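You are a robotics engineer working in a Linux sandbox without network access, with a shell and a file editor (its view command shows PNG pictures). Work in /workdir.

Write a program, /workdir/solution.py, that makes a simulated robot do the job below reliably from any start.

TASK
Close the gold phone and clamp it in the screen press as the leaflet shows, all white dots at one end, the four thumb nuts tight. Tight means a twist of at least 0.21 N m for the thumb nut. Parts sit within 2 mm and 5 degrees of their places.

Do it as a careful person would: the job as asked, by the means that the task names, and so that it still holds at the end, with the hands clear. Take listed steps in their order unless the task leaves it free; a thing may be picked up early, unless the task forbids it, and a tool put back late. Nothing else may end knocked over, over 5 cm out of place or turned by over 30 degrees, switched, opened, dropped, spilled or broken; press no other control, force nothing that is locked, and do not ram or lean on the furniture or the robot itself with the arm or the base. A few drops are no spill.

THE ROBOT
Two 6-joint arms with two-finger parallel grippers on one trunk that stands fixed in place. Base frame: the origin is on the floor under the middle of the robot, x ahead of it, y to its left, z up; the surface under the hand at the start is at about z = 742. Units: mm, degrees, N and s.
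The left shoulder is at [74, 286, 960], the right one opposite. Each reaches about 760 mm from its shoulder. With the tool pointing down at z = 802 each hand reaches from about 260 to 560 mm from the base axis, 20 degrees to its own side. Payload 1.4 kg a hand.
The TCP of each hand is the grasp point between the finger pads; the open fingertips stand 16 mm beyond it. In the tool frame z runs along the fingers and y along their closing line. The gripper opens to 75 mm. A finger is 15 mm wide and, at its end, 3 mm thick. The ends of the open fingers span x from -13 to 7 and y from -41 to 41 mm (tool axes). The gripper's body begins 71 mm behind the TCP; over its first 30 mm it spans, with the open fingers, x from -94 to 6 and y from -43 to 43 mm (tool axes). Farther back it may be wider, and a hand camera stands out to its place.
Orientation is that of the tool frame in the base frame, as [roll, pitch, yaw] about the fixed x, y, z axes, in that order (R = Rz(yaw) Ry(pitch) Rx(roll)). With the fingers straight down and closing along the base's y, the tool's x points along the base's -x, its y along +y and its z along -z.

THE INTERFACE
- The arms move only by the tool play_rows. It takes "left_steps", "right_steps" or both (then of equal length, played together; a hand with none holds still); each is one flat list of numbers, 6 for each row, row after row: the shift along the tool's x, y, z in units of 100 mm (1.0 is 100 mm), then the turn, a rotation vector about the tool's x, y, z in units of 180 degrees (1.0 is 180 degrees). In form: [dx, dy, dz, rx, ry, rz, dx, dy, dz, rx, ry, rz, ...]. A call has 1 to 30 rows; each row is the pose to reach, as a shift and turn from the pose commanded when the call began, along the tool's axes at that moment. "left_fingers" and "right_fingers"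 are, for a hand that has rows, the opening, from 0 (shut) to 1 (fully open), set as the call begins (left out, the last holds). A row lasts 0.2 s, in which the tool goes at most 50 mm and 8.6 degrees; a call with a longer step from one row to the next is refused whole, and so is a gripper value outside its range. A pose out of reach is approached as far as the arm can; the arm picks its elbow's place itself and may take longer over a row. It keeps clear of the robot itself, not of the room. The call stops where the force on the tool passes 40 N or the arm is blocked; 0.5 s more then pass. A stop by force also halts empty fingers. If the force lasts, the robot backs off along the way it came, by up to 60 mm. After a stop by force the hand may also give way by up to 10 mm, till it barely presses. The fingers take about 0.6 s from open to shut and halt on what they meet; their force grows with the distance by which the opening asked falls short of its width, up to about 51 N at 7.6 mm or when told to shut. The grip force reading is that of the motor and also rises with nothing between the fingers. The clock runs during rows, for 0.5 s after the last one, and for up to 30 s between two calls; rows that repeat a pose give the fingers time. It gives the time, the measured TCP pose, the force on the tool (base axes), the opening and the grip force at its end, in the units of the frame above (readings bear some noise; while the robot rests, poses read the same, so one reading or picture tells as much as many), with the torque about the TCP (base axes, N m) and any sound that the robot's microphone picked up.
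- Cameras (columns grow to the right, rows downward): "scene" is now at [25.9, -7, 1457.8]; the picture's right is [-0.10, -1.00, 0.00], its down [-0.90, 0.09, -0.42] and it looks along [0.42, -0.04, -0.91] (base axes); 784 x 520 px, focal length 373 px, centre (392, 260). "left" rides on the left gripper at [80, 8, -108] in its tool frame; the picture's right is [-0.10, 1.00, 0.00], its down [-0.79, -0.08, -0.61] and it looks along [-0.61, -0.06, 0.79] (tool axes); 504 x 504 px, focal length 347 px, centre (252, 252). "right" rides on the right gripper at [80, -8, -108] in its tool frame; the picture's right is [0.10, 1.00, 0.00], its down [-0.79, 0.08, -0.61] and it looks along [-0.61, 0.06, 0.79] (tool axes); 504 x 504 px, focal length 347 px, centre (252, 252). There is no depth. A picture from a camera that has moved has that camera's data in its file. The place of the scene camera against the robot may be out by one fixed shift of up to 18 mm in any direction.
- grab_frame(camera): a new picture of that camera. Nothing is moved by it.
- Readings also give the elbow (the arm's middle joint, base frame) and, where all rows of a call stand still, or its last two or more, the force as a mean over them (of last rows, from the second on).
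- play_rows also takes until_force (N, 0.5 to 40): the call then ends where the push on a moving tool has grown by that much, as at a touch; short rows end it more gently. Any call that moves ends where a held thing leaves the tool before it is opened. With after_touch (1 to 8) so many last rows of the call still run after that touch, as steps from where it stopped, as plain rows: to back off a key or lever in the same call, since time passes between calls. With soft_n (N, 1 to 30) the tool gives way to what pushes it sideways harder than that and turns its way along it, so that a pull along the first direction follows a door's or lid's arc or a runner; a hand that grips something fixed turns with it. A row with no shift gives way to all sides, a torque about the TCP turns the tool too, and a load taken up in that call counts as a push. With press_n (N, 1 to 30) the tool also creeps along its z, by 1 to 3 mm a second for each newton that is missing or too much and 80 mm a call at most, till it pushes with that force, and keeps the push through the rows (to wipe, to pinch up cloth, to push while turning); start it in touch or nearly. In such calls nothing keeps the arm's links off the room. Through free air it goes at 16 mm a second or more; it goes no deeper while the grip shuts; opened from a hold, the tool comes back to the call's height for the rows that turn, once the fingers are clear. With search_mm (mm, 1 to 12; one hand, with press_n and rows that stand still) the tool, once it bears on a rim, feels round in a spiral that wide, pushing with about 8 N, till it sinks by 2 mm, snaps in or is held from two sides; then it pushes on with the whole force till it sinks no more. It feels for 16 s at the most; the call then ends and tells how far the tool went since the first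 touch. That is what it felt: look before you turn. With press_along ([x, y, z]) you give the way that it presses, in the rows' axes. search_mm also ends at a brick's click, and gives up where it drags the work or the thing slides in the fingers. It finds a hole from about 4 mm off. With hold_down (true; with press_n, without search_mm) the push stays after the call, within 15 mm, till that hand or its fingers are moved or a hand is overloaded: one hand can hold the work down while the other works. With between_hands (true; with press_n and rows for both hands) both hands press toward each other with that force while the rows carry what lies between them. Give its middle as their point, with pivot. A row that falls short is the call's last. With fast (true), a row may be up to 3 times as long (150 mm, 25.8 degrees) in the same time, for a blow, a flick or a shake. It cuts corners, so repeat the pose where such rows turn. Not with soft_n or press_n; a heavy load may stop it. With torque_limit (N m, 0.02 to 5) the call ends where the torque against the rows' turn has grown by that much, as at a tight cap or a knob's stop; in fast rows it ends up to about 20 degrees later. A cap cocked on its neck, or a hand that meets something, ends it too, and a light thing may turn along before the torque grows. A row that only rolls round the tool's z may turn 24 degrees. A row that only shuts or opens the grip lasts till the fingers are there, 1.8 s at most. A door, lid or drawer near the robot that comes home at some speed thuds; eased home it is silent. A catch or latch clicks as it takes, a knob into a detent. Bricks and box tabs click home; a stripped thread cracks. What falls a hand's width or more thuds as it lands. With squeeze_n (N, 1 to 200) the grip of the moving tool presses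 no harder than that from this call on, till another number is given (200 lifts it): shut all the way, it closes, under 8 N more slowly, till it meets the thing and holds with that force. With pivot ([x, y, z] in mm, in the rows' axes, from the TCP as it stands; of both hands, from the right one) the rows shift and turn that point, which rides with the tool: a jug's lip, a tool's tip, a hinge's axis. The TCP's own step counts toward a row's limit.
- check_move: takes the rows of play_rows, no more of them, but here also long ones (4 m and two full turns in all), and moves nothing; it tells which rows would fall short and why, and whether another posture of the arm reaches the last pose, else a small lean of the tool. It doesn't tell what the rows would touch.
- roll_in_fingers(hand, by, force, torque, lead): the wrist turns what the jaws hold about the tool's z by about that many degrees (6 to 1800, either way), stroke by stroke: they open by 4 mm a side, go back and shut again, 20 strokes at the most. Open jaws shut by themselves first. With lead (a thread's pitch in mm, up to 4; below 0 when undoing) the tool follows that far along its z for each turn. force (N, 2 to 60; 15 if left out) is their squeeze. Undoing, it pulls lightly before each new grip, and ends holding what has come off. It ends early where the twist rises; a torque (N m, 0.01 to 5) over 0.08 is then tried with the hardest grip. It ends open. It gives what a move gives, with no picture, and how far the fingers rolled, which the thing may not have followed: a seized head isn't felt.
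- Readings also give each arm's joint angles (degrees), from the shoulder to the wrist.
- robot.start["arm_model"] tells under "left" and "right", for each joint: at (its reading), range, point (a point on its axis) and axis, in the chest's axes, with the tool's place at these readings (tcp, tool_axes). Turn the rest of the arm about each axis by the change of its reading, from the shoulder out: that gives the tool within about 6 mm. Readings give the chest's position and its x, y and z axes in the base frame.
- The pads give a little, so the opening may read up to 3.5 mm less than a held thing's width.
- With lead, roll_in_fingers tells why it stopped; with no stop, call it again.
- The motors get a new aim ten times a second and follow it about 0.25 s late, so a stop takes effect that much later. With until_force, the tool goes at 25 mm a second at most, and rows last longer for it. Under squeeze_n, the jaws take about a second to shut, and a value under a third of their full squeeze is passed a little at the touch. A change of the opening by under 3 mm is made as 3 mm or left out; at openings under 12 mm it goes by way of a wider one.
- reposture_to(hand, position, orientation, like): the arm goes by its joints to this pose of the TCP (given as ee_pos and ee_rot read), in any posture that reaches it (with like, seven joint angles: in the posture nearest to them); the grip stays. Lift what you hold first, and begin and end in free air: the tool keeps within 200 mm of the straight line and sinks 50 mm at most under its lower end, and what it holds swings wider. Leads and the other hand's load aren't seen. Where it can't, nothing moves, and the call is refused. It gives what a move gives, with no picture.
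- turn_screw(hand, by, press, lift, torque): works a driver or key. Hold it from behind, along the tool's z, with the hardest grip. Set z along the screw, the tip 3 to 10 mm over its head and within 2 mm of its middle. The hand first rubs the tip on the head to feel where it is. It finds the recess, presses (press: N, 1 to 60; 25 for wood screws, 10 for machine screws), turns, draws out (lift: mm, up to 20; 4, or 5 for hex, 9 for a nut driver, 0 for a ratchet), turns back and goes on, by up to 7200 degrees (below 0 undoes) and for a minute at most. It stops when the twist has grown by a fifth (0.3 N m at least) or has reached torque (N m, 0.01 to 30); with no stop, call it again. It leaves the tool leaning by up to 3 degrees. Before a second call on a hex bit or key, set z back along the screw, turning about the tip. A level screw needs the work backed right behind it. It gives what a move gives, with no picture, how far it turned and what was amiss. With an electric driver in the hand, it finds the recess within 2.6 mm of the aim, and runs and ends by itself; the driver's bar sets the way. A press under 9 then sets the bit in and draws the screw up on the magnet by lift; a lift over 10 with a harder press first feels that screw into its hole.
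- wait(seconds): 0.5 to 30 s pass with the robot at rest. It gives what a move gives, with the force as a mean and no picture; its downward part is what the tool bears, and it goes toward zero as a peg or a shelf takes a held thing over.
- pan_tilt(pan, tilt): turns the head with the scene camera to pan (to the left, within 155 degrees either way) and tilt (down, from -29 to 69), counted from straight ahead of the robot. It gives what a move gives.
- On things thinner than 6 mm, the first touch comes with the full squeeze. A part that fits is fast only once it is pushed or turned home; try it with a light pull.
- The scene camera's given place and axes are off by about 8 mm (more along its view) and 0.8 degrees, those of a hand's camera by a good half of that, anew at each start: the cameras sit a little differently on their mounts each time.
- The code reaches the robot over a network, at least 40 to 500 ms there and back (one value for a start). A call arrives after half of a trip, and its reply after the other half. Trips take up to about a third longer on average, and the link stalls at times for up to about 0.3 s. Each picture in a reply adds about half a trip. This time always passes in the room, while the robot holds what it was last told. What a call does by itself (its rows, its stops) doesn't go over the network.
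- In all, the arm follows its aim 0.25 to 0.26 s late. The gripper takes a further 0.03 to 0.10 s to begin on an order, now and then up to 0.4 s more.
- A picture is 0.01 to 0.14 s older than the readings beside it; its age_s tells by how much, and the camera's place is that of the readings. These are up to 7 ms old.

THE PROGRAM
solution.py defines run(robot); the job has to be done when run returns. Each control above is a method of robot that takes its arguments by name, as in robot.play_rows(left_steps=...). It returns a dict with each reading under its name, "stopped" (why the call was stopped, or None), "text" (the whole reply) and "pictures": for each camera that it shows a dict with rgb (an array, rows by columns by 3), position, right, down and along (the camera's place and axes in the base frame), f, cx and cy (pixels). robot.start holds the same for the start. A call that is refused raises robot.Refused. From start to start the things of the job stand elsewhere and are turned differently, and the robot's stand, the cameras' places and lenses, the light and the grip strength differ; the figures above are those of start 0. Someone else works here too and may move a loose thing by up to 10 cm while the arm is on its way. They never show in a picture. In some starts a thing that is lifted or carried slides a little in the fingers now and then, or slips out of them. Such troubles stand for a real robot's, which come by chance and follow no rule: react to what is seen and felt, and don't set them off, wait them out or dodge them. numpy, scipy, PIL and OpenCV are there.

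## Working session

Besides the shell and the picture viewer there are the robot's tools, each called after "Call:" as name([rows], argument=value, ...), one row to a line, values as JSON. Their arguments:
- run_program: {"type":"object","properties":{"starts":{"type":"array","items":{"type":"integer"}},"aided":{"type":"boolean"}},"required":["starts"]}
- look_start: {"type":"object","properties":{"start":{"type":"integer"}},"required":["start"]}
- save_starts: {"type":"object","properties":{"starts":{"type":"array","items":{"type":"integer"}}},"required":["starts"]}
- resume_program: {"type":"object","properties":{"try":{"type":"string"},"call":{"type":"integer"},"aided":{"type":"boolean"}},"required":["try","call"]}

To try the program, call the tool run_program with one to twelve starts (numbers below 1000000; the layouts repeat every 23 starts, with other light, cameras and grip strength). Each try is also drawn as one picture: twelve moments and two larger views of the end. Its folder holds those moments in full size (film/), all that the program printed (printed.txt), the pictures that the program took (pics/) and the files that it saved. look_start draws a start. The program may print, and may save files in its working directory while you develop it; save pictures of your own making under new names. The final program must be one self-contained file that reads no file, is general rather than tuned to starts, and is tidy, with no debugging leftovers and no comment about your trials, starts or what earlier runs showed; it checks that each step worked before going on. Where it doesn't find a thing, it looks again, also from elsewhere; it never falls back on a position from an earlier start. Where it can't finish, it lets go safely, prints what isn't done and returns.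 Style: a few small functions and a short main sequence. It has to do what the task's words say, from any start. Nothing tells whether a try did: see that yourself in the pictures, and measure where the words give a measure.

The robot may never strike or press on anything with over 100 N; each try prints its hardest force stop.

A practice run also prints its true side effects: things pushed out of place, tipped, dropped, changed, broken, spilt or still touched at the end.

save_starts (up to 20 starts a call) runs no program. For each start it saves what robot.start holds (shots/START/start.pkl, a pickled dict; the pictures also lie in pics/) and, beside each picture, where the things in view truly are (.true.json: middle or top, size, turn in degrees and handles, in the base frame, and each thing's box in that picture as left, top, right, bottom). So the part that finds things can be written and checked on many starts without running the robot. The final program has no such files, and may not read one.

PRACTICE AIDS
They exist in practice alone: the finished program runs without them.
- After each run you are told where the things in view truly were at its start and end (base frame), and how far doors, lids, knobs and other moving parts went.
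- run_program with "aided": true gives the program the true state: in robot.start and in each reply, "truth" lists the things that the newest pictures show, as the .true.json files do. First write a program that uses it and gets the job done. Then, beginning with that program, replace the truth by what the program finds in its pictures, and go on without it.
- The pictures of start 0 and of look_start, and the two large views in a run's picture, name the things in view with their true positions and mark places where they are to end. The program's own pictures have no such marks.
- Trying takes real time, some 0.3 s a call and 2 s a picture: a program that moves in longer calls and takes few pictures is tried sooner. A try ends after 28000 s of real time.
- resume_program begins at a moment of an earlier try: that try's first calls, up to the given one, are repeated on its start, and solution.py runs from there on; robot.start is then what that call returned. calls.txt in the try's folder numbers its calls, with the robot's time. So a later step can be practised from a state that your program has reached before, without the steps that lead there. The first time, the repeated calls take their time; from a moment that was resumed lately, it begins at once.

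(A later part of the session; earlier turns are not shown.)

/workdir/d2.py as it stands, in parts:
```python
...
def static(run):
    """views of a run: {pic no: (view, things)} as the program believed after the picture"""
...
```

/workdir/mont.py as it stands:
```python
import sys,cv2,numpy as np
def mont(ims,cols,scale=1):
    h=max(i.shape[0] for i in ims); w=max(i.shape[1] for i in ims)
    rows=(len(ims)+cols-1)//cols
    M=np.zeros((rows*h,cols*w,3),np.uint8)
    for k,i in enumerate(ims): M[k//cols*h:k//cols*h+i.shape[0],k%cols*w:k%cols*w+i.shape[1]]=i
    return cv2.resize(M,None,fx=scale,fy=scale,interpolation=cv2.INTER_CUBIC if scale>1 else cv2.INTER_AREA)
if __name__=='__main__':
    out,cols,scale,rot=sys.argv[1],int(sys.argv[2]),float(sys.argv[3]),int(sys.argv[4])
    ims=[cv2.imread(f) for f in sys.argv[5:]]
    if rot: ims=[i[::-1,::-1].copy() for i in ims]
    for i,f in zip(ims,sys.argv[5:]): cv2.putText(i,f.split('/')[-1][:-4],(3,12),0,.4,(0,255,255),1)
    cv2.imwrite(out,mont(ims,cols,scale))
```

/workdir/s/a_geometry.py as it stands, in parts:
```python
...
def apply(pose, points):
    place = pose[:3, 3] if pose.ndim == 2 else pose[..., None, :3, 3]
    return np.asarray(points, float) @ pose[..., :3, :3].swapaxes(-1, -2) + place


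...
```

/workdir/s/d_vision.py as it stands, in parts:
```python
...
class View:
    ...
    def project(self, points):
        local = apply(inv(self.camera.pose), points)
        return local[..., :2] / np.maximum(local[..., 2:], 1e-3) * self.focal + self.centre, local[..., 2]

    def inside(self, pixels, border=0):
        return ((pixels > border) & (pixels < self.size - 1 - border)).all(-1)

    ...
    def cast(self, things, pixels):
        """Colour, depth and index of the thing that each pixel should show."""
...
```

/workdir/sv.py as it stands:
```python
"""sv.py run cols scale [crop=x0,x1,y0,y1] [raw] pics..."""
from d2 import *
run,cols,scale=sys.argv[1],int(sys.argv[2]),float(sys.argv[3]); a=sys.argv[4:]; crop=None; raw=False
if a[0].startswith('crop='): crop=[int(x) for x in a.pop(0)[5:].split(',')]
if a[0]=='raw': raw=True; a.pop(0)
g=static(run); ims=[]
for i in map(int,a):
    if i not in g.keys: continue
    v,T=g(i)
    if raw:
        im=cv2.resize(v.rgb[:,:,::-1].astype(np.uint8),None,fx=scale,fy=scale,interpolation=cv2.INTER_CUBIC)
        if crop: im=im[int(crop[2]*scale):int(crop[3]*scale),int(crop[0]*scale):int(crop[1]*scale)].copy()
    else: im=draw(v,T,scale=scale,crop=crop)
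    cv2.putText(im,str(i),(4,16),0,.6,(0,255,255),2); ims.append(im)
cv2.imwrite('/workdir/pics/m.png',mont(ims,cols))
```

View /workdir/pics/m.png

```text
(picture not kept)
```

```bash
cd /workdir
awk '/^\[80 /,/^\[123 /' runs/020_start3/log.txt | grep -v "find\|pic" | cut -c1-100; awk '/^\[207 /,/^\[221 /' runs/020_start3/log.txt | grep steer | cut -c1-100;  awk '/^\[118 /,/^\[132 /' runs/020_start7/log.txt | grep steer | cut -c1-100
```

```text
[81 138s]     steer [ 4.77 -1.61 -0.36 -0.48 -0.91 -0.2 ]
[82 139s]     steer [ 4.37 -1.51 -0.65 -0.4  -0.71  0.03]
[83 141s]     steer [ 4.27 -1.41 -0.75 -0.4  -0.72  0.13]
[84 142s]     steer [ 4.19 -2.19 -0.85 -0.4  -0.72  0.13]
[85 143s]     steer [ 4.57 -1.11 -0.85 -0.4  -0.72  0.23]
[86 145s]     steer [ 4.37 -1.21 -0.95 -0.4  -0.72  0.23]
[87 146s]     steer [ 4.56 -1.01 -0.85 -0.47 -0.65  0.33]
[88 147s]     steer [ 4.26 -1.12 -1.15 -0.47 -0.64  0.03]
[89 148s]     steer [ 4.65 -1.02 -0.75 -0.47 -0.64  0.13]
[90 150s]     steer [ 4.17 -1.51 -1.05 -0.47 -0.64  0.13]
[91 151s]     steer [ 4.56 -1.11 -0.85 -0.47 -0.64  0.23]
[92 152s]     steer [ 4.35 -1.12 -1.06 -0.54 -0.57  0.13]
[94 156s]   grip phone 57.50 57.50
[95 156s]   held [-0.68  0.02  0.11  0.14 -0.77  0.27]
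[96 158s] route 10.00 0.00 -0.00 [24.31 -0.  ]
[99 164s]     steer [ 1.05  1.06  0.37 -0.11 -0.29 -0.05]
[100 164s]     steer [ 1.13  1.48 -1.71 -0.12 -0.3  -0.09]
[101 166s]     steer [ 0.83  1.    0.58 -0.19 -0.37 -0.19]
[102 168s]     steer [-1.66  1.08  0.33 -0.52  0.26  0.19]
[103 169s]     steer [ 0.54  0.29  1.08 -0.53 -0.16  0.04]
[104 170s]     steer [ 0.33 -0.51  0.56 -0.81 -0.15  0.02]
[105 171s]     steer [ 1.04 -0.01  0.48 -0.53 -0.16  0.04]
[106 173s]     steer [ 0.84 -0.01  0.68 -0.53 -0.16  0.04]
[107 174s]     steer [-1.56  0.77 -0.75 -0.51  0.4   0.17]
[108 175s]     steer [ 1.24 -0.6  -4.24 -0.68 -0.29  0.05]
[109 176s]     steer [ 0.65  0.61 -1.58 -0.24 -0.02  0.06]
[110 178s]     steer [ 0.84  0.11 -0.8  -0.53 -0.02  0.03]
[111 179s]     steer [ 0.74  0.5  -0.79 -0.45  0.05  0.13]
[112 180s]     steer [ 0.65 -0.08 -0.69 -0.45  0.05  0.02]
[113 182s]     steer [ 0.44  1.09 -0.49 -0.45  0.05  0.12]
[114 183s]     steer [-0.05  0.01 -1.47 -0.45  0.19  0.01]
[115 184s]     steer [ 0.35 -0.08 -1.07 -0.38  0.12  0.02]
[115 184s]     steer [ 0.35 -0.08 -2.07 -0.38  0.12  0.02]
[116 186s]     steer [ 0.35  0.11 -1.97 -0.38  0.12  0.02]
[117 187s]     steer [ 0.35  0.51 -1.77 -0.38  0.12  0.12]
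[118 188s]     steer [ 0.25  0.41 -1.77 -0.45  0.19  0.11]
[119 189s]     steer [ 0.34  0.4  -1.48 -0.52  0.12  0.11]
[120 191s]     steer [ 0.24  0.5  -1.38 -0.52  0.12  0.11]
[121 192s]     steer [ 0.14  0.41 -1.18 -0.52  0.12  0.11]
[122 192s]   misfit phone [ 0.02  0.01  0.71  0.38 -0.04 -0.07] 0.85
[125 196s]   misfit phone [-0.03 -0.32  1.29  0.19 -0.12  0.14] 0.92
[125 196s] MARK phone
[125 196s] plan phone left direct off -17 az 180 lean 8 0.10 0.31 0.40 [-7. 59. 46. 66.  6. 39.] [-7
[126 197s] route 0.00 0.00 -14.19 [-14.19  -0.47]
[129 201s]     steer [-0.04 -0.63 -2.    0.09 -0.25 -0.23]
[130 202s]     steer [-1.73  0.87  0.68  0.39  0.31 -0.07]
[131 203s]     steer [-1.64  0.17  0.16  0.17  0.24 -0.19]
[132 204s]     steer [ 0.06 -0.14 -1.21  0.09 -0.25 -0.13]
[133 206s]   grip phone 57.50 57.20
[134 206s]   held [-0.09  0.06 -0.62  0.2   0.15 -0.18]
[135 208s] route 0.00 0.00 -6.36 [-6.36 -0.  ]
[138 212s]     steer [ 0.37 -0.7  -1.82 -0.07  0.02  0.11]
[139 212s]     steer [ 1.28 -0.24 -3.8  -0.12 -0.03  0.11]
[140 213s]     steer [ 1.89 -0.41  0.86 -0.19 -0.24  0.14]
[141 215s]     steer [-1.21 -0.11 -0.65 -0.11  0.4  -0.14]
[142 216s]     steer [ 1.08  0.19  0.68 -0.13 -0.16 -0.07]
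[143 217s]     steer [ 0.07  0.48 -0.   -0.2   0.06 -0.2 ]
[143 217s]     steer [ 0.08  0.48 -5.   -0.2   0.06 -0.2 ]
[144 218s]     steer [-0.52  0.2  -3.2  -0.33  0.2  -0.23]
[145 220s]     steer [-0.31  0.01 -1.12 -0.33  0.06 -0.21]
[145 220s]     steer [-0.31  0.02 -2.12 -0.33  0.06 -0.21]
[146 221s]     steer [-0.51 -0.18 -2.02 -0.33  0.06 -0.21]
[147 222s]     steer [-0.42  0.81 -1.91 -0.19  0.05 -0.1 ]
[148 224s]     steer [-0.31 -0.58 -2.03 -0.4  -0.01 -0.21]
[149 225s]     steer [-0.42  0.41 -1.82 -0.27 -0.01 -0.2 ]
[150 226s]     steer [-0.3  -0.47 -1.82 -0.26 -0.02 -0.2 ]
[151 228s]     steer [-0.5  -0.57 -1.82 -0.19 -0.09 -0.18]
[152 229s]     steer [-0.03  0.61 -1.46 -0.2  -0.37 -0.15]
[154 230s]   misfit phone [ 0.33  0.39  0.9   0.   -0.03  0.25] 0.86
[157 234s]   misfit phone [ 0.21  0.44  1.52  0.04 -0.14  0.25] 0.91
[157 234s] MARK phone
[157 234s] plan phone left direct off -17 az 180 lean 8 0.10 0.31 0.41 [-7. 60. 46. 66.  6. 39.] [-7
[158 236s] route 0.00 0.00 -8.70 [-8.7  -0.16]
[161 239s]     steer [-0.62  1.   -2.69  0.03 -0.24  0.15]
[162 240s]     steer [-0.52 -0.   -2.9  -0.39 -0.09  0.09]
[163 242s]     steer [ 0.78  0.22  0.83 -0.47 -0.58  0.15]
[164 243s]   grip phone 57.50 57.50
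[165 243s]   held [ 0.44  0.01  1.01  0.11  0.52 -0.23]
[166 245s] route 0.00 0.00 -5.83 [-5.83 -0.  ]
[169 248s]     steer [ 1.3   0.06  2.    0.   -0.02  0.07]
[170 248s]     steer [ 1.89 -0.35  0.34 -0.09 -0.13 -0.  ]
[171 251s]     steer [ 1.3  -0.84  1.06 -0.08  0.01 -0.12]
[172 252s]     steer [ 1.38  0.73  0.95 -0.09  0.01 -0.02]
[173 253s]     steer [-3.23 -0.37 -2.45 -0.28  0.79 -0.14]
[174 255s]     steer [-1.53  0.13 -1.38 -0.14  0.5  -0.09]
[175 256s]     steer [ 1.69 -0.06  0.34 -0.16 -0.06 -0.02]
[176 257s]     steer [-1.02 -0.26 -0.1  -0.14  0.36 -0.07]
[177 258s]     steer [ 1.39  0.05  1.44 -0.09 -0.13 -0.  ]
[178 260s]     steer [ 0.5   0.24 -2.81 -0.14  0.36  0.03]
[179 261s]     steer [ 0.52 -0.23 -0.71 -0.21  0.43 -0.08]
[179 261s]     steer [ 0.52 -0.23 -1.71 -0.21  0.43 -0.08]
[180 262s]     steer [ 0.52 -0.04 -1.61 -0.21  0.43 -0.08]
[181 264s]     steer [ 0.21  0.16 -1.51 -0.14  0.36 -0.07]
[182 264s]   misfit phone [ 0.25  0.46  0.87  0.37 -0.05  0.05] 0.88
[185 267s]   misfit phone [ 0.33  0.46  1.16  0.12 -0.06  0.06] 0.93
[185 267s] MARK phone
[185 267s] plan board left via off 4 az -0 lean 16 0.29 0.04 2.08 [-28.  71.  29.  65.  11.  35.] [-
[186 270s] route 10.00 0.00 -6.56 [-6.56 29.69]
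[189 275s]     steer [ 0.79 -1.22 -0.89 -0.02  0.11 -0.21]
[190 277s]     steer [ 1.17 -0.83 -0.3  -0.11  0.07 -0.21]
[191 278s]     steer [ 0.36 -0.23 -1.18 -0.06  0.2  -0.14]
[192 280s]   grip board 35.60 35.00
[193 280s]   held [ 1.08 -0.   -0.81 -0.21 -0.27 -0.36]
[194 282s] route 3.00 1.90 32.06 [32.06 37.79]
[197 287s]     steer [ 1.87  1.23 -0.55 -0.38 -0.65  0.18]
[198 287s]     steer [ 1.15  1.   -3.03 -0.31 -0.53  0.16]
[199 288s]     steer [-1.91  0.05 -1.38  0.02 -0.1  -0.08]
[200 290s]     steer [-0.9  -0.15 -0.77  0.12 -0.13 -0.06]
[200 290s]     steer [-0.9  -0.15 -3.77  0.12 -0.13 -0.06]
[201 291s]     steer [ 1.29  0.24 -2.21  0.19 -0.57 -0.  ]
[202 291s]   misfit board [ 0.98  0.27  1.2   0.34 -0.2  -0.03] 0.76
[204 295s] plan board left direct off -0 az -90 lean 8 0.01 0.04 0.07 [-24.  55.  61.  62.  10.  82.
[205 296s] route 0.00 0.00 21.18 [21.56 29.49]
[208 301s]     steer [-0.18 -1.63 -3.1   0.1   0.06 -0.46]
[209 302s]     steer [ 0.51 -1.55 -0.54 -0.05 -0.1  -0.22]
[210 304s]     steer [ 0.41 -1.54 -0.72  0.05 -0.13 -0.32]
[211 305s]     steer [ 0.31 -1.44 -0.62  0.05 -0.13 -0.32]
[212 306s]     steer [ 0.21 -1.34 -1.02  0.05 -0.13 -0.32]
[213 308s]     steer [ 0.21 -1.54 -0.64 -0.05 -0.1  -0.32]
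[214 309s]     steer [-0.08 -1.54 -0.9   0.11  0.06 -0.36]
[215 310s]     steer [ 0.11 -1.35 -0.81  0.01  0.09 -0.35]
[216 311s]     steer [ 0.31 -1.25 -0.61  0.01  0.09 -0.35]
[217 313s]     steer [-0.08 -1.84 -0.81  0.01  0.09 -0.35]
[218 314s]     steer [ 0.11 -1.25 -0.81  0.01  0.09 -0.35]
[219 315s]     steer [ 0.11 -1.44 -0.71  0.01  0.09 -0.35]
[221 318s]   grip board 29.20 29.20
[222 318s]   held [ 1.22 -0.08 -0.51 -0.42 -0.53 -0.26]
[223 320s] route 10.00 0.00 0.69 [34.26  0.69]
[226 329s]     steer [-0.02  0.57 -2.33  0.14  0.18 -0.02]
[227 329s]     steer [-0.24  0.82 -3.91 -0.12  0.15 -0.08]
[228 331s]     steer [ 0.17  0.55 -1.12 -0.12  0.01 -0.09]
[229 332s]     steer [ 0.78 -0.05  1.33 -0.47 -0.19 -0.04]
[230 333s]     steer [ 0.68  0.16  1.84 -0.4  -0.12 -0.13]
[231 335s]     steer [ 0.98 -0.04  1.84 -0.4  -0.12 -0.13]
[232 336s]     steer [ 0.78  0.25  1.64 -0.4  -0.12 -0.13]
[233 337s]     steer [ 0.27  0.25  0.56 -0.4   0.02 -0.12]
[233 337s]     steer [ 0.29  0.26 -3.94 -0.4   0.02 -0.12]
[234 338s]     steer [-0.4  -0.41 -2.03 -0.47  0.23 -0.2 ]
[235 340s]     steer [-1.    0.29 -1.61 -0.19  0.23 -0.17]
[236 341s]     steer [-0.08 -0.49 -0.46 -0.39 -0.13  0.17]
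[237 341s]   misfit board [-0.36  0.72 -0.32  0.22  0.74 -0.17] 0.75
[240 345s]   misfit board [-0.41  0.27 -0.13 -0.09  0.65 -0.38] 0.89
[240 345s] MARK board
[240 345s] plan battery right via off 21 az -0 lean 16 0.25 0.38 2.47 [ 22.  67.  37.  60.  -5. -16.
[240 345s] route 15.00 0.00 -6.26 [-6.26 70.17]
[242 351s] route 15.00 1.90 27.49 [74.9  27.49]
[245 357s]     steer [ 2.4  -0.85 -0.74  0.03  0.07 -0.08]
[246 358s]     steer [ 0.72  0.21  1.96 -0.1   0.22  0.02]
[247 360s]     steer [-0.4  -0.59  0.68 -0.21  0.52  0.05]
[248 361s]   grip battery 33.80 33.00
[249 361s]   held [-0.99 -0.    1.31  0.02 -0.74 -0.  ]
[250 363s] route 6.00 1.30 20.74 [25.3  38.01]
[253 369s]     steer [ 0.57  2.33  2.12  0.14 -0.12  0.09]
[254 369s]     steer [0.54 2.8  0.61 0.2  0.12 0.07]
[255 371s]     steer [-0.15  2.9   1.01  0.07  0.15  0.11]
[256 372s]     steer [-2.37 -0.81  0.27 -0.61  0.76  0.08]
[257 374s]     steer [-0.75  0.88  0.34 -0.42  0.21  0.1 ]
[257 374s]     steer [-0.75  0.88 -2.66 -0.42  0.21  0.1 ]
[258 374s]   misfit battery [ 0.71 -0.11  1.54  0.39  0.03 -0.03] 0.94
[260 377s] plan battery left direct off -10 az 180 lean 16 0.01 0.38 0.49 [-34.  33. 101.  29.   9. 
[260 377s] route 3.00 0.00 20.44 [20.44 72.25]
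[262 382s] route 22.00 0.70 29.66 [68.88 29.66]
[265 388s]     steer [ 1.02 -1.16 -0.07 -0.15 -0.21 -0.18]
[266 390s]     steer [ 0.73 -1.05 -0.47 -0.15 -0.21 -0.18]
[267 391s]     steer [ 0.64 -1.24 -0.36 -0.06 -0.16 -0.18]
[268 392s]     steer [ 0.82 -1.05 -0.47 -0.15 -0.21 -0.18]
[269 394s]     steer [ 0.63 -1.15 -0.46 -0.11 -0.08 -0.21]
[270 395s]     steer [ 0.72 -0.95 -0.35 -0.11 -0.07 -0.21]
[271 396s]     steer [ 0.43 -0.95 -0.44 -0.02 -0.03 -0.21]
[272 398s]   grip battery 33.80 33.00
[273 398s]   held [-3.47  0.05  0.72 -0.04 -0.74 -0.05]
[274 400s] route 6.00 0.00 0.82 [36.15  0.82]
[277 406s]     steer [ 0.37  1.1  -2.6   0.07 -0.23  0.07]
[278 406s]     steer [ 0.41  0.99 -4.74  0.16 -0.23  0.12]
[279 408s]     steer [-1.38  0.51 -1.93 -0.17  0.11  0.07]
[280 409s]     steer [ 1.83 -0.28 -0.04 -0.27 -0.64  0.03]
[281 410s]     steer [-1.17 -0.08 -1.46 -0.24 -0.1   0.1 ]
[282 412s]     steer [ 1.92 -0.27 -0.04 -0.21 -0.71 -0.24]
[283 413s]     steer [ 0.92  0.02 -0.62 -0.21 -0.57 -0.17]
[284 415s]     steer [-2.46 -0.56 -1.51 -0.09  0.18 -0.03]
[285 416s]     steer [ 1.92  0.11 -0.46 -0.22 -0.85  0.09]
[286 417s]     steer [ 0.83  0.6  -5.03 -0.41 -0.51  0.17]
[287 419s]     steer [ 1.26 -0.66 -2.15 -0.48 -0.58  0.07]
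[288 420s]     steer [ 0.65  0.23 -2.52 -0.27 -0.51  0.1 ]
[289 421s]     steer [ 0.64  0.81 -1.15 -0.55 -0.5   0.14]
[290 422s]     steer [ 0.35  0.33 -1.24 -0.41 -0.51  0.07]
[291 422s]   misfit battery [-0.64  0.3   0.34 -0.1   0.62 -0.02] 0.64
[294 426s]   misfit battery [-0.92  0.36  0.63  0.02 -2.28 -0.03] 0.80
[294 426s] MARK battery
[294 426s] plan battery left direct off -10 az 180 lean 16 0.12 0.38 0.50 [-6. 55. 54. 54. 12. 39.] 
[295 428s] route 0.00 0.00 -9.82 [-9.82  1.2 ]
[298 432s]     steer [ 0.99  0.45 -1.94 -0.26 -0.4   0.16]
[299 433s]     steer [-1.61  0.37 -0.17 -0.36  0.15  0.09]
[300 434s]     steer [-1.33  1.16 -0.57 -0.37  0.15 -0.01]
[301 435s]     steer [ 1.    0.17  0.54 -0.33 -0.47  0.06]
[302 437s]   grip battery 33.80 33.00
[303 437s]   held [ 2.47  0.11 -0.05  0.28 -0.23 -0.31]
[304 439s] route 0.00 0.00 -3.82 [-3.82  0.77]
[307 443s]     steer [-1.   -0.65 -3.02  0.15  0.13 -0.03]
[308 443s]     steer [-0.81 -1.49 -4.82  0.08 -0.04 -0.08]
[309 445s]     steer [-0.71 -1.18 -0.84  0.   -0.1  -0.07]
[310 446s]     steer [-0.62  0.1  -0.74  0.21 -0.18  0.19]
[311 447s]     steer [-0.51 -0.29 -0.44  0.21 -0.18  0.19]
[311 447s]     steer [-0.5  -0.28 -4.94  0.21 -0.18  0.19]
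[312 449s]     steer [ 0.52 -0.95 -2.18  0.26 -0.52  0.08]
[313 450s]     steer [ 0.31 -0.16 -1.77  0.33 -0.45  0.08]
[314 451s]     steer [ 0.21 -0.45 -1.67  0.33 -0.45  0.08]
[315 452s]     steer [ 0.11 -0.45 -1.57  0.33 -0.45  0.08]
[316 454s]     steer [ 0.21  0.14 -1.47  0.4  -0.52  0.21]
[317 454s]   misfit battery [ 0.1  -0.22  0.52 -0.89 -0.1  -0.09] 0.67
[320 458s]   misfit battery [ 0.33 -0.16  0.49 -0.78 -0.81  0.07] 0.75
[320 458s] MARK battery
[208 301s]     steer [-0.18 -1.63 -3.1   0.1   0.06 -0.46]
[209 302s]     steer [ 0.51 -1.55 -0.54 -0.05 -0.1  -0.22]
[210 304s]     steer [ 0.41 -1.54 -0.72  0.05 -0.13 -0.32]
[211 305s]     steer [ 0.31 -1.44 -0.62  0.05 -0.13 -0.32]
[212 306s]     steer [ 0.21 -1.34 -1.02  0.05 -0.13 -0.32]
[213 308s]     steer [ 0.21 -1.54 -0.64 -0.05 -0.1  -0.32]
[214 309s]     steer [-0.08 -1.54 -0.9   0.11  0.06 -0.36]
[215 310s]     steer [ 0.11 -1.35 -0.81  0.01  0.09 -0.35]
[216 311s]     steer [ 0.31 -1.25 -0.61  0.01  0.09 -0.35]
[217 313s]     steer [-0.08 -1.84 -0.81  0.01  0.09 -0.35]
[218 314s]     steer [ 0.11 -1.25 -0.81  0.01  0.09 -0.35]
[219 315s]     steer [ 0.11 -1.44 -0.71  0.01  0.09 -0.35]
[119 183s]     steer [ 1.44 -1.04 -1.08  0.07 -0.18 -0.14]
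[120 184s]     steer [ 2.04 -0.64  0.55  0.05 -0.4  -0.17]
[121 186s]     steer [ 1.75 -0.75  0.24  0.19 -0.24 -0.11]
[122 187s]     steer [ 1.74 -0.45  0.46  0.23 -0.34 -0.11]
[123 188s]     steer [ 1.65 -0.45  0.45  0.28 -0.21 -0.08]
[124 189s]     steer [ 1.34 -0.24  0.26  0.29 -0.21 -0.08]
[125 190s]     steer [ 1.34 -0.35  0.26  0.29 -0.21 -0.08]
[126 192s]     steer [ 1.44 -0.45  0.15  0.29 -0.21 -0.08]
[127 193s]     steer [ 1.65 -0.86  0.36  0.37 -0.18 -0.06]
[128 194s]     steer [ 1.55 -0.75  0.35  0.28 -0.21 -0.08]
[129 195s]     steer [ 1.55 -0.55  0.25  0.28 -0.21 -0.08]
[130 196s]     steer [ 1.55 -0.55  0.25  0.28 -0.21 -0.08]
```

```bash
cd /workdir && grep "plan\|MARK" runs/015_start0/log.txt | cut -c1-150; grep -n "pic " runs/015_start0/log.txt | awk -F'[][ ]' '$2>290 && $2<380' | cut -c1-150; grep "^\[249" runs/020_start3/log.txt | cut -c1-200
```

```text
[31 83s] MARK calibrated
[31 83s] plan pad left direct off -2 az 180 lean 8 0.01 0.03 0.05 [-50.  59.  52.  61.   3.  16.] [-31.  55.  56.  62.   5.  30.]
[75 147s] MARK pad
[75 147s] plan phone right via off -21 az 180 lean 24 0.51 0.03 2.35 [ 25.  69.  33.  52. -11. -23.] [ 44.  28. 113.  11.  -1.   2.]
[131 233s] MARK phone
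[131 233s] plan phone left direct off -2 az 180 lean 8 0.01 0.03 0.06 [-48.  49.  71.  60.  -9. -98.] [-30.  54.  57.  62.   5.  30.]
[160 282s] MARK phone
[160 282s] plan board right via off -12 az 180 lean 48 1.49 0.03 4.13 [13. 40. 98. 25. 45. 72.] [ 34.  26. 141. -38.  -8.  -4.]
[192 336s] MARK board
[192 336s] plan board left direct off -0 az 180 lean 0 0.01 0.03 0.04 [-48.  58.  54.  67.  -0. -99.] [-30.  53.  58.  68.   0.  31.]
[237 405s] MARK board
[237 405s] plan battery right direct off 21 az -0 lean 16 0.01 0.05 1.39 [14. 36. 96. 31.  8. 33.] [ 39.  72.  20.  80. -16. -72.]
[289 486s] MARK battery
[289 486s] plan screen right via off -23 az 180 lean 32 0.73 0.03 2.77 [ 16.  68.  35.  44. -15. -23.] [ 43.  25. 122.  -3.  -1.   1.]
[329 546s] MARK screen
[329 546s] plan screen left direct off -2 az 180 lean 8 0.01 0.03 0.05 [-48.  49.  71.  59.  -8. -97.] [-30.  53.  57.  63.   4.  30.]
[372 613s] MARK screen
[372 613s] plan pad right direct off 34 az 180 lean 16 0.40 0.03 1.94 [ 52.  37. 102.  35. -17. 101.] [ 31.  67.  34.  73. -16. 100.]
[407 668s] MARK pad
[407 668s] plan plate left direct off 0 az 90 lean 8 0.01 0.04 0.05 [-22.  24. 114.  33.   3.  18.] [-28.  52.  56.  67.  -7. -56.]
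[451 734s] MARK plate
340:[292 493s]   pic 58 mat:0.77/10 robot:0.79/53 robot:0.96/54 scree:0.65/103
345:[295 498s]   pic 59 mat:0.44/7 robot:0.77/47 robot:0.93/53 scree:0.56/92
350:[299 504s]   pic 60 mat:0.08/6 robot:0.92/41 robot:0.90/39 scree:0.56/82 nut:0.00/9
353:[302 510s]   pic 61 mat:1.00/6 robot:0.94/44 robot:0.93/38 base:0.59/76 plate:0.79/106 pad:0.78/24 scree:0.51/77 phone:0.46/77 batte:0.70/60 nut:0
357:[305 515s]   pic 62 mat:0.97/8 robot:0.94/39 robot:0.94/32 base:0.47/69 plate:0.78/80 pad:0.09/29 pad:0.59/11 scree:0.32/81 phone:0.25/132 batte:0
361:[308 519s]   pic 63 mat:0.91/7 robot:0.85/39 robot:0.95/33 base:0.47/80 plate:0.71/74 pad:0.09/29 pad:0.56/8 scree:0.62/78 phone:0.44/131 batte:0.
380:[325 540s]   pic 64 mat:0.46/7 robot:0.85/38 robot:0.95/33 base:0.56/80 plate:0.68/72 pad:0.16/29 pad:0.37/8 scree:0.60/78 phone:0.10/132 batte:0.
382:[329 546s]   pic 65 robot:0.88/45 robot:0.88/44 base:0.46/120 plate:0.71/97 pad:0.09/29 pad:0.74/20 scree:0.74/101 phone:0.36/142 batte:0.63/95 nu
388:[333 556s]   pic 66 robot:0.82/40 robot:0.74/43 base:0.48/93 plate:0.94/25 pad:0.01/11 pad:0.77/10 scree:0.95/122 phone:0.12/7 nut:0.84/93
392:[335 561s]   pic 67 robot:0.78/40 robot:0.79/40 base:0.20/37 plate:1.00/12 scree:0.78/99 nut:0.76/80
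397:[339 566s]   pic 68 robot:0.99/31 robot:0.59/31 base:0.14/14 plate:1.00/7 scree:0.87/89 nut:0.79/91
400:[342 574s]   pic 69 mat:0.95/8 robot:0.95/34 robot:0.94/34 base:0.90/104 pad:0.26/21 scree:0.91/116 phone:0.70/86 nut:0.93/54 board:0.91/61
404:[345 579s]   pic 70 mat:0.98/5 robot:0.73/39 robot:0.96/38 base:0.83/123 pad:0.37/19 scree:0.79/111 phone:0.46/34
418:[358 595s]   pic 71 robot:0.58/40 robot:0.95/39 base:0.85/158 pad:0.54/17 scree:0.85/95 phone:0.54/11
431:[368 607s]   pic 72 robot:0.53/40 robot:0.95/39 base:0.85/158 pad:0.35/18 scree:0.81/93 phone:0.31/16
433:[372 613s]   pic 73 mat:0.97/7 robot:0.84/48 robot:0.75/47 base:0.88/169 pad:0.25/21 scree:0.96/101 phone:0.45/27
439:[376 625s]   pic 74 robot:0.79/42 robot:0.72/43 base:0.94/11 plate:1.00/56 pad:0.93/115 nut:0.95/59
442:[378 629s]   pic 75 robot:0.77/41 robot:0.46/42 plate:1.00/27 pad:0.95/108 nut:0.62/18
[249 361s]   pic 49 mat:0.00/7 robot:0.98/33 robot:0.37/37 batte:0.16/128 nut:0.08/75 nut:0.17/52
[249 361s]   held [-0.99 -0.    1.31  0.02 -0.74 -0.  ]
```

```bash
cd /workdir && python3 sv.py 015_start0 3 1 58 59 60 64 65 73 && cp pics/m.png pics/m1.png && python3 sv.py 020_start3 3 1 48 49 50 && python3 -c "
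import cv2,numpy as np
cv2.imwrite('pics/m.png',np.vstack([cv2.imread('pics/m1.png'),cv2.imread('pics/m.png')]))"; ls runs/015_start0/film
```

```text
00_0s.png
01_36s.png
02_77s.png
03_105s.png
04_131s.png
05_185s.png
06_229s.png
07_322s.png
08_404s.png
09_498s.png
10_688s.png
11_735s.png
```

View /workdir/pics/m.png

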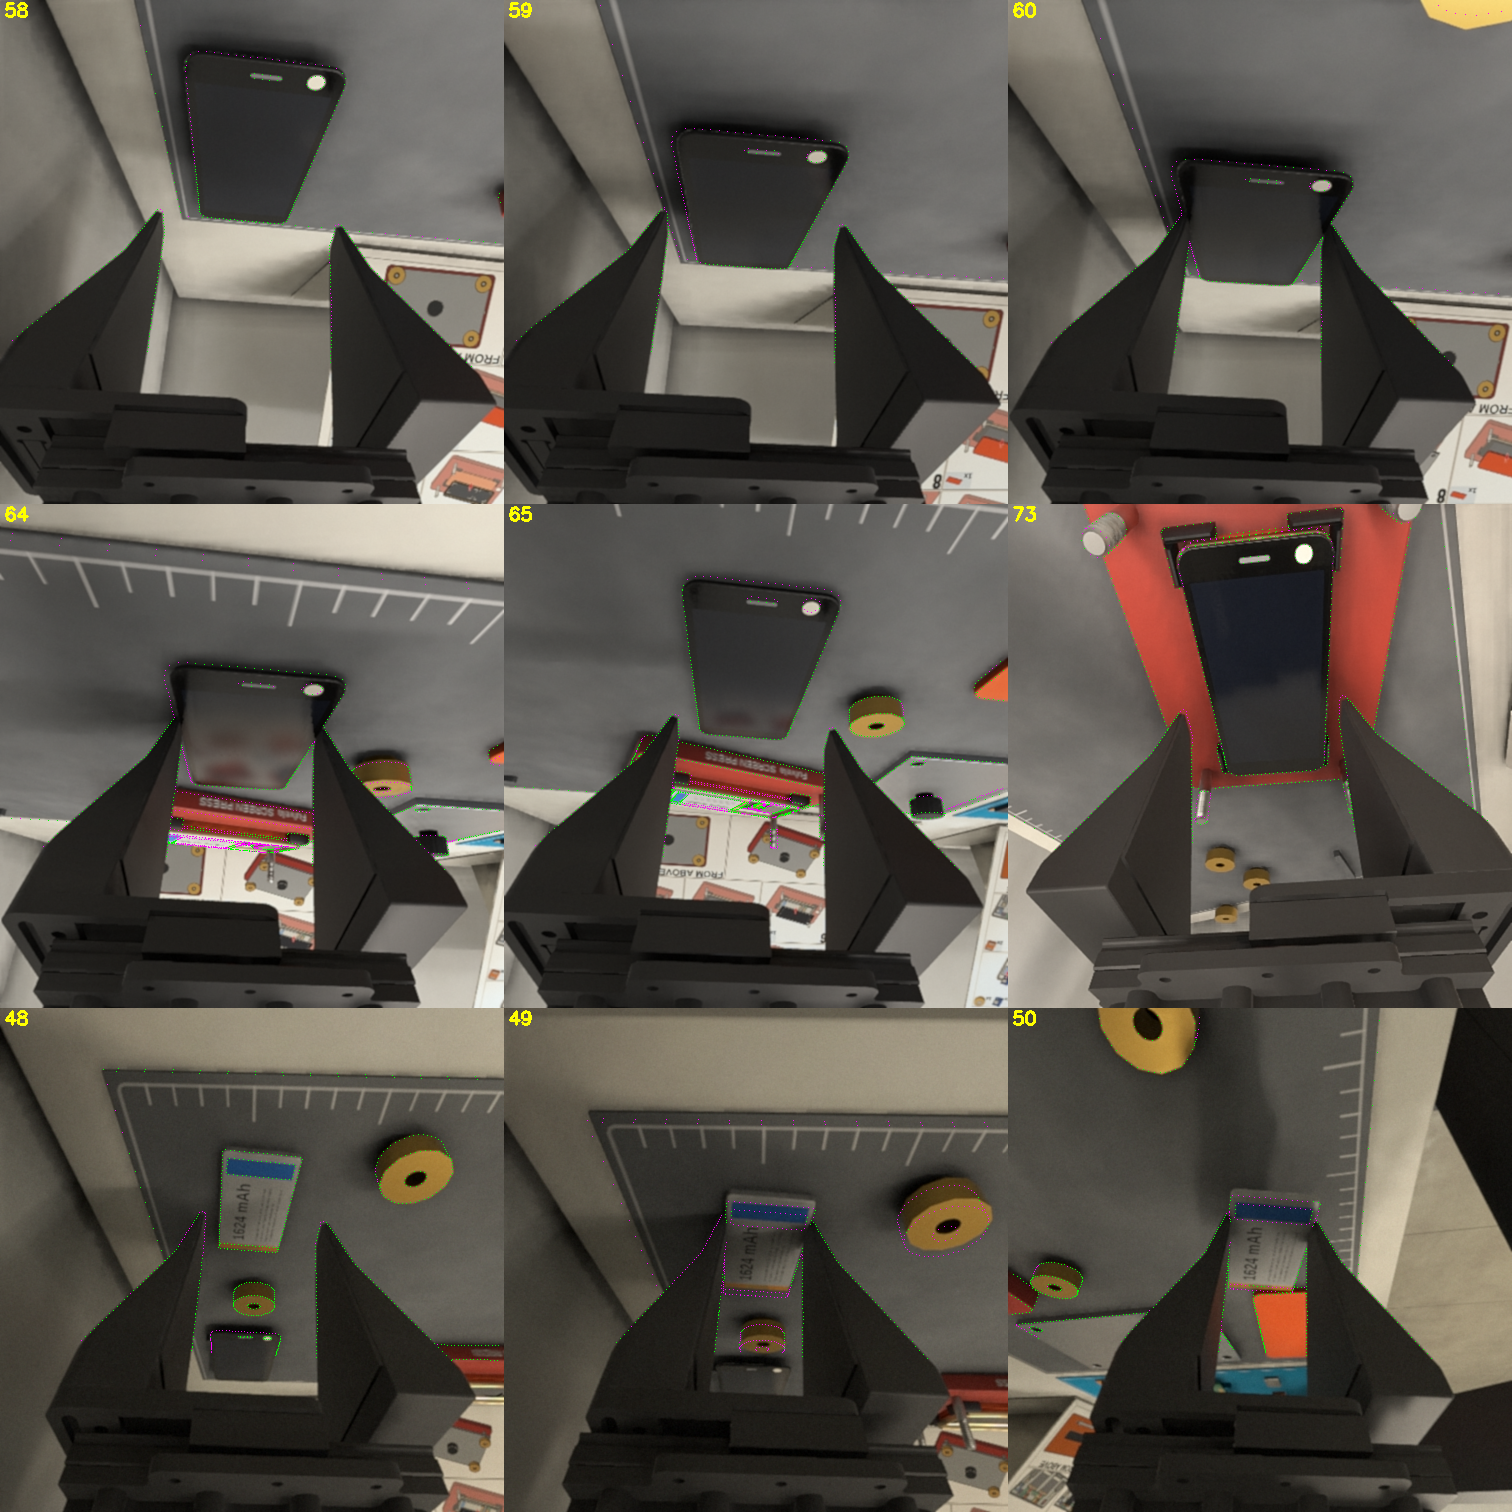

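```bash
cd /workdir && cat > t10.py <<'E'
from d2 import *
g=static('015_start0'); v,T=g(58); S=[t for t in T if t.name=='screen'][0].pose
best=[]
for i in g.keys:
    if i<61: continue
    v,T=g(i); P=apply(S,[(40,0,0),(-40,0,0)]); px,d=v.project(P)
    if v.inside(px,20).all() and (v.cast(T,px)[1]>d-1).all(): best.append((d.mean(),i))
print(sorted(best)); ims=[]
for d,i in sorted(best)[:3]:
    v,T=g(i); x,y=np.meshgrid(np.arange(-70,70,.25),np.arange(-45,45,.25)); px=v.project(apply(S,np.dstack([x,y,0*x+.5])))[0].astype(np.float32)
    im=cv2.remap(np.clip(v.rgb[:,:,::-1]*1.8,0,255).astype(np.uint8),px[...,0],px[...,1],cv2.INTER_CUBIC)
    im[::40,::8]=(0,255,255); im[::8,::40]=(0,255,255); ims.append(im)
cv2.imwrite('pics/m.png',mont(ims,3))
E
python3 t10.py
```

```text
[]Traceback (most recent call last):
  File "/workdir/t10.py", line 13, in <module>
    cv2.imwrite('pics/m.png',mont(ims,3))
                             ~~~~^^^^^^^
  File "/workdir/mont.py", line 3, in mont
    h=max(i.shape[0] for i in ims); w=max(i.shape[1] for i in ims)
ValueError: max() iterable argument is empty
```

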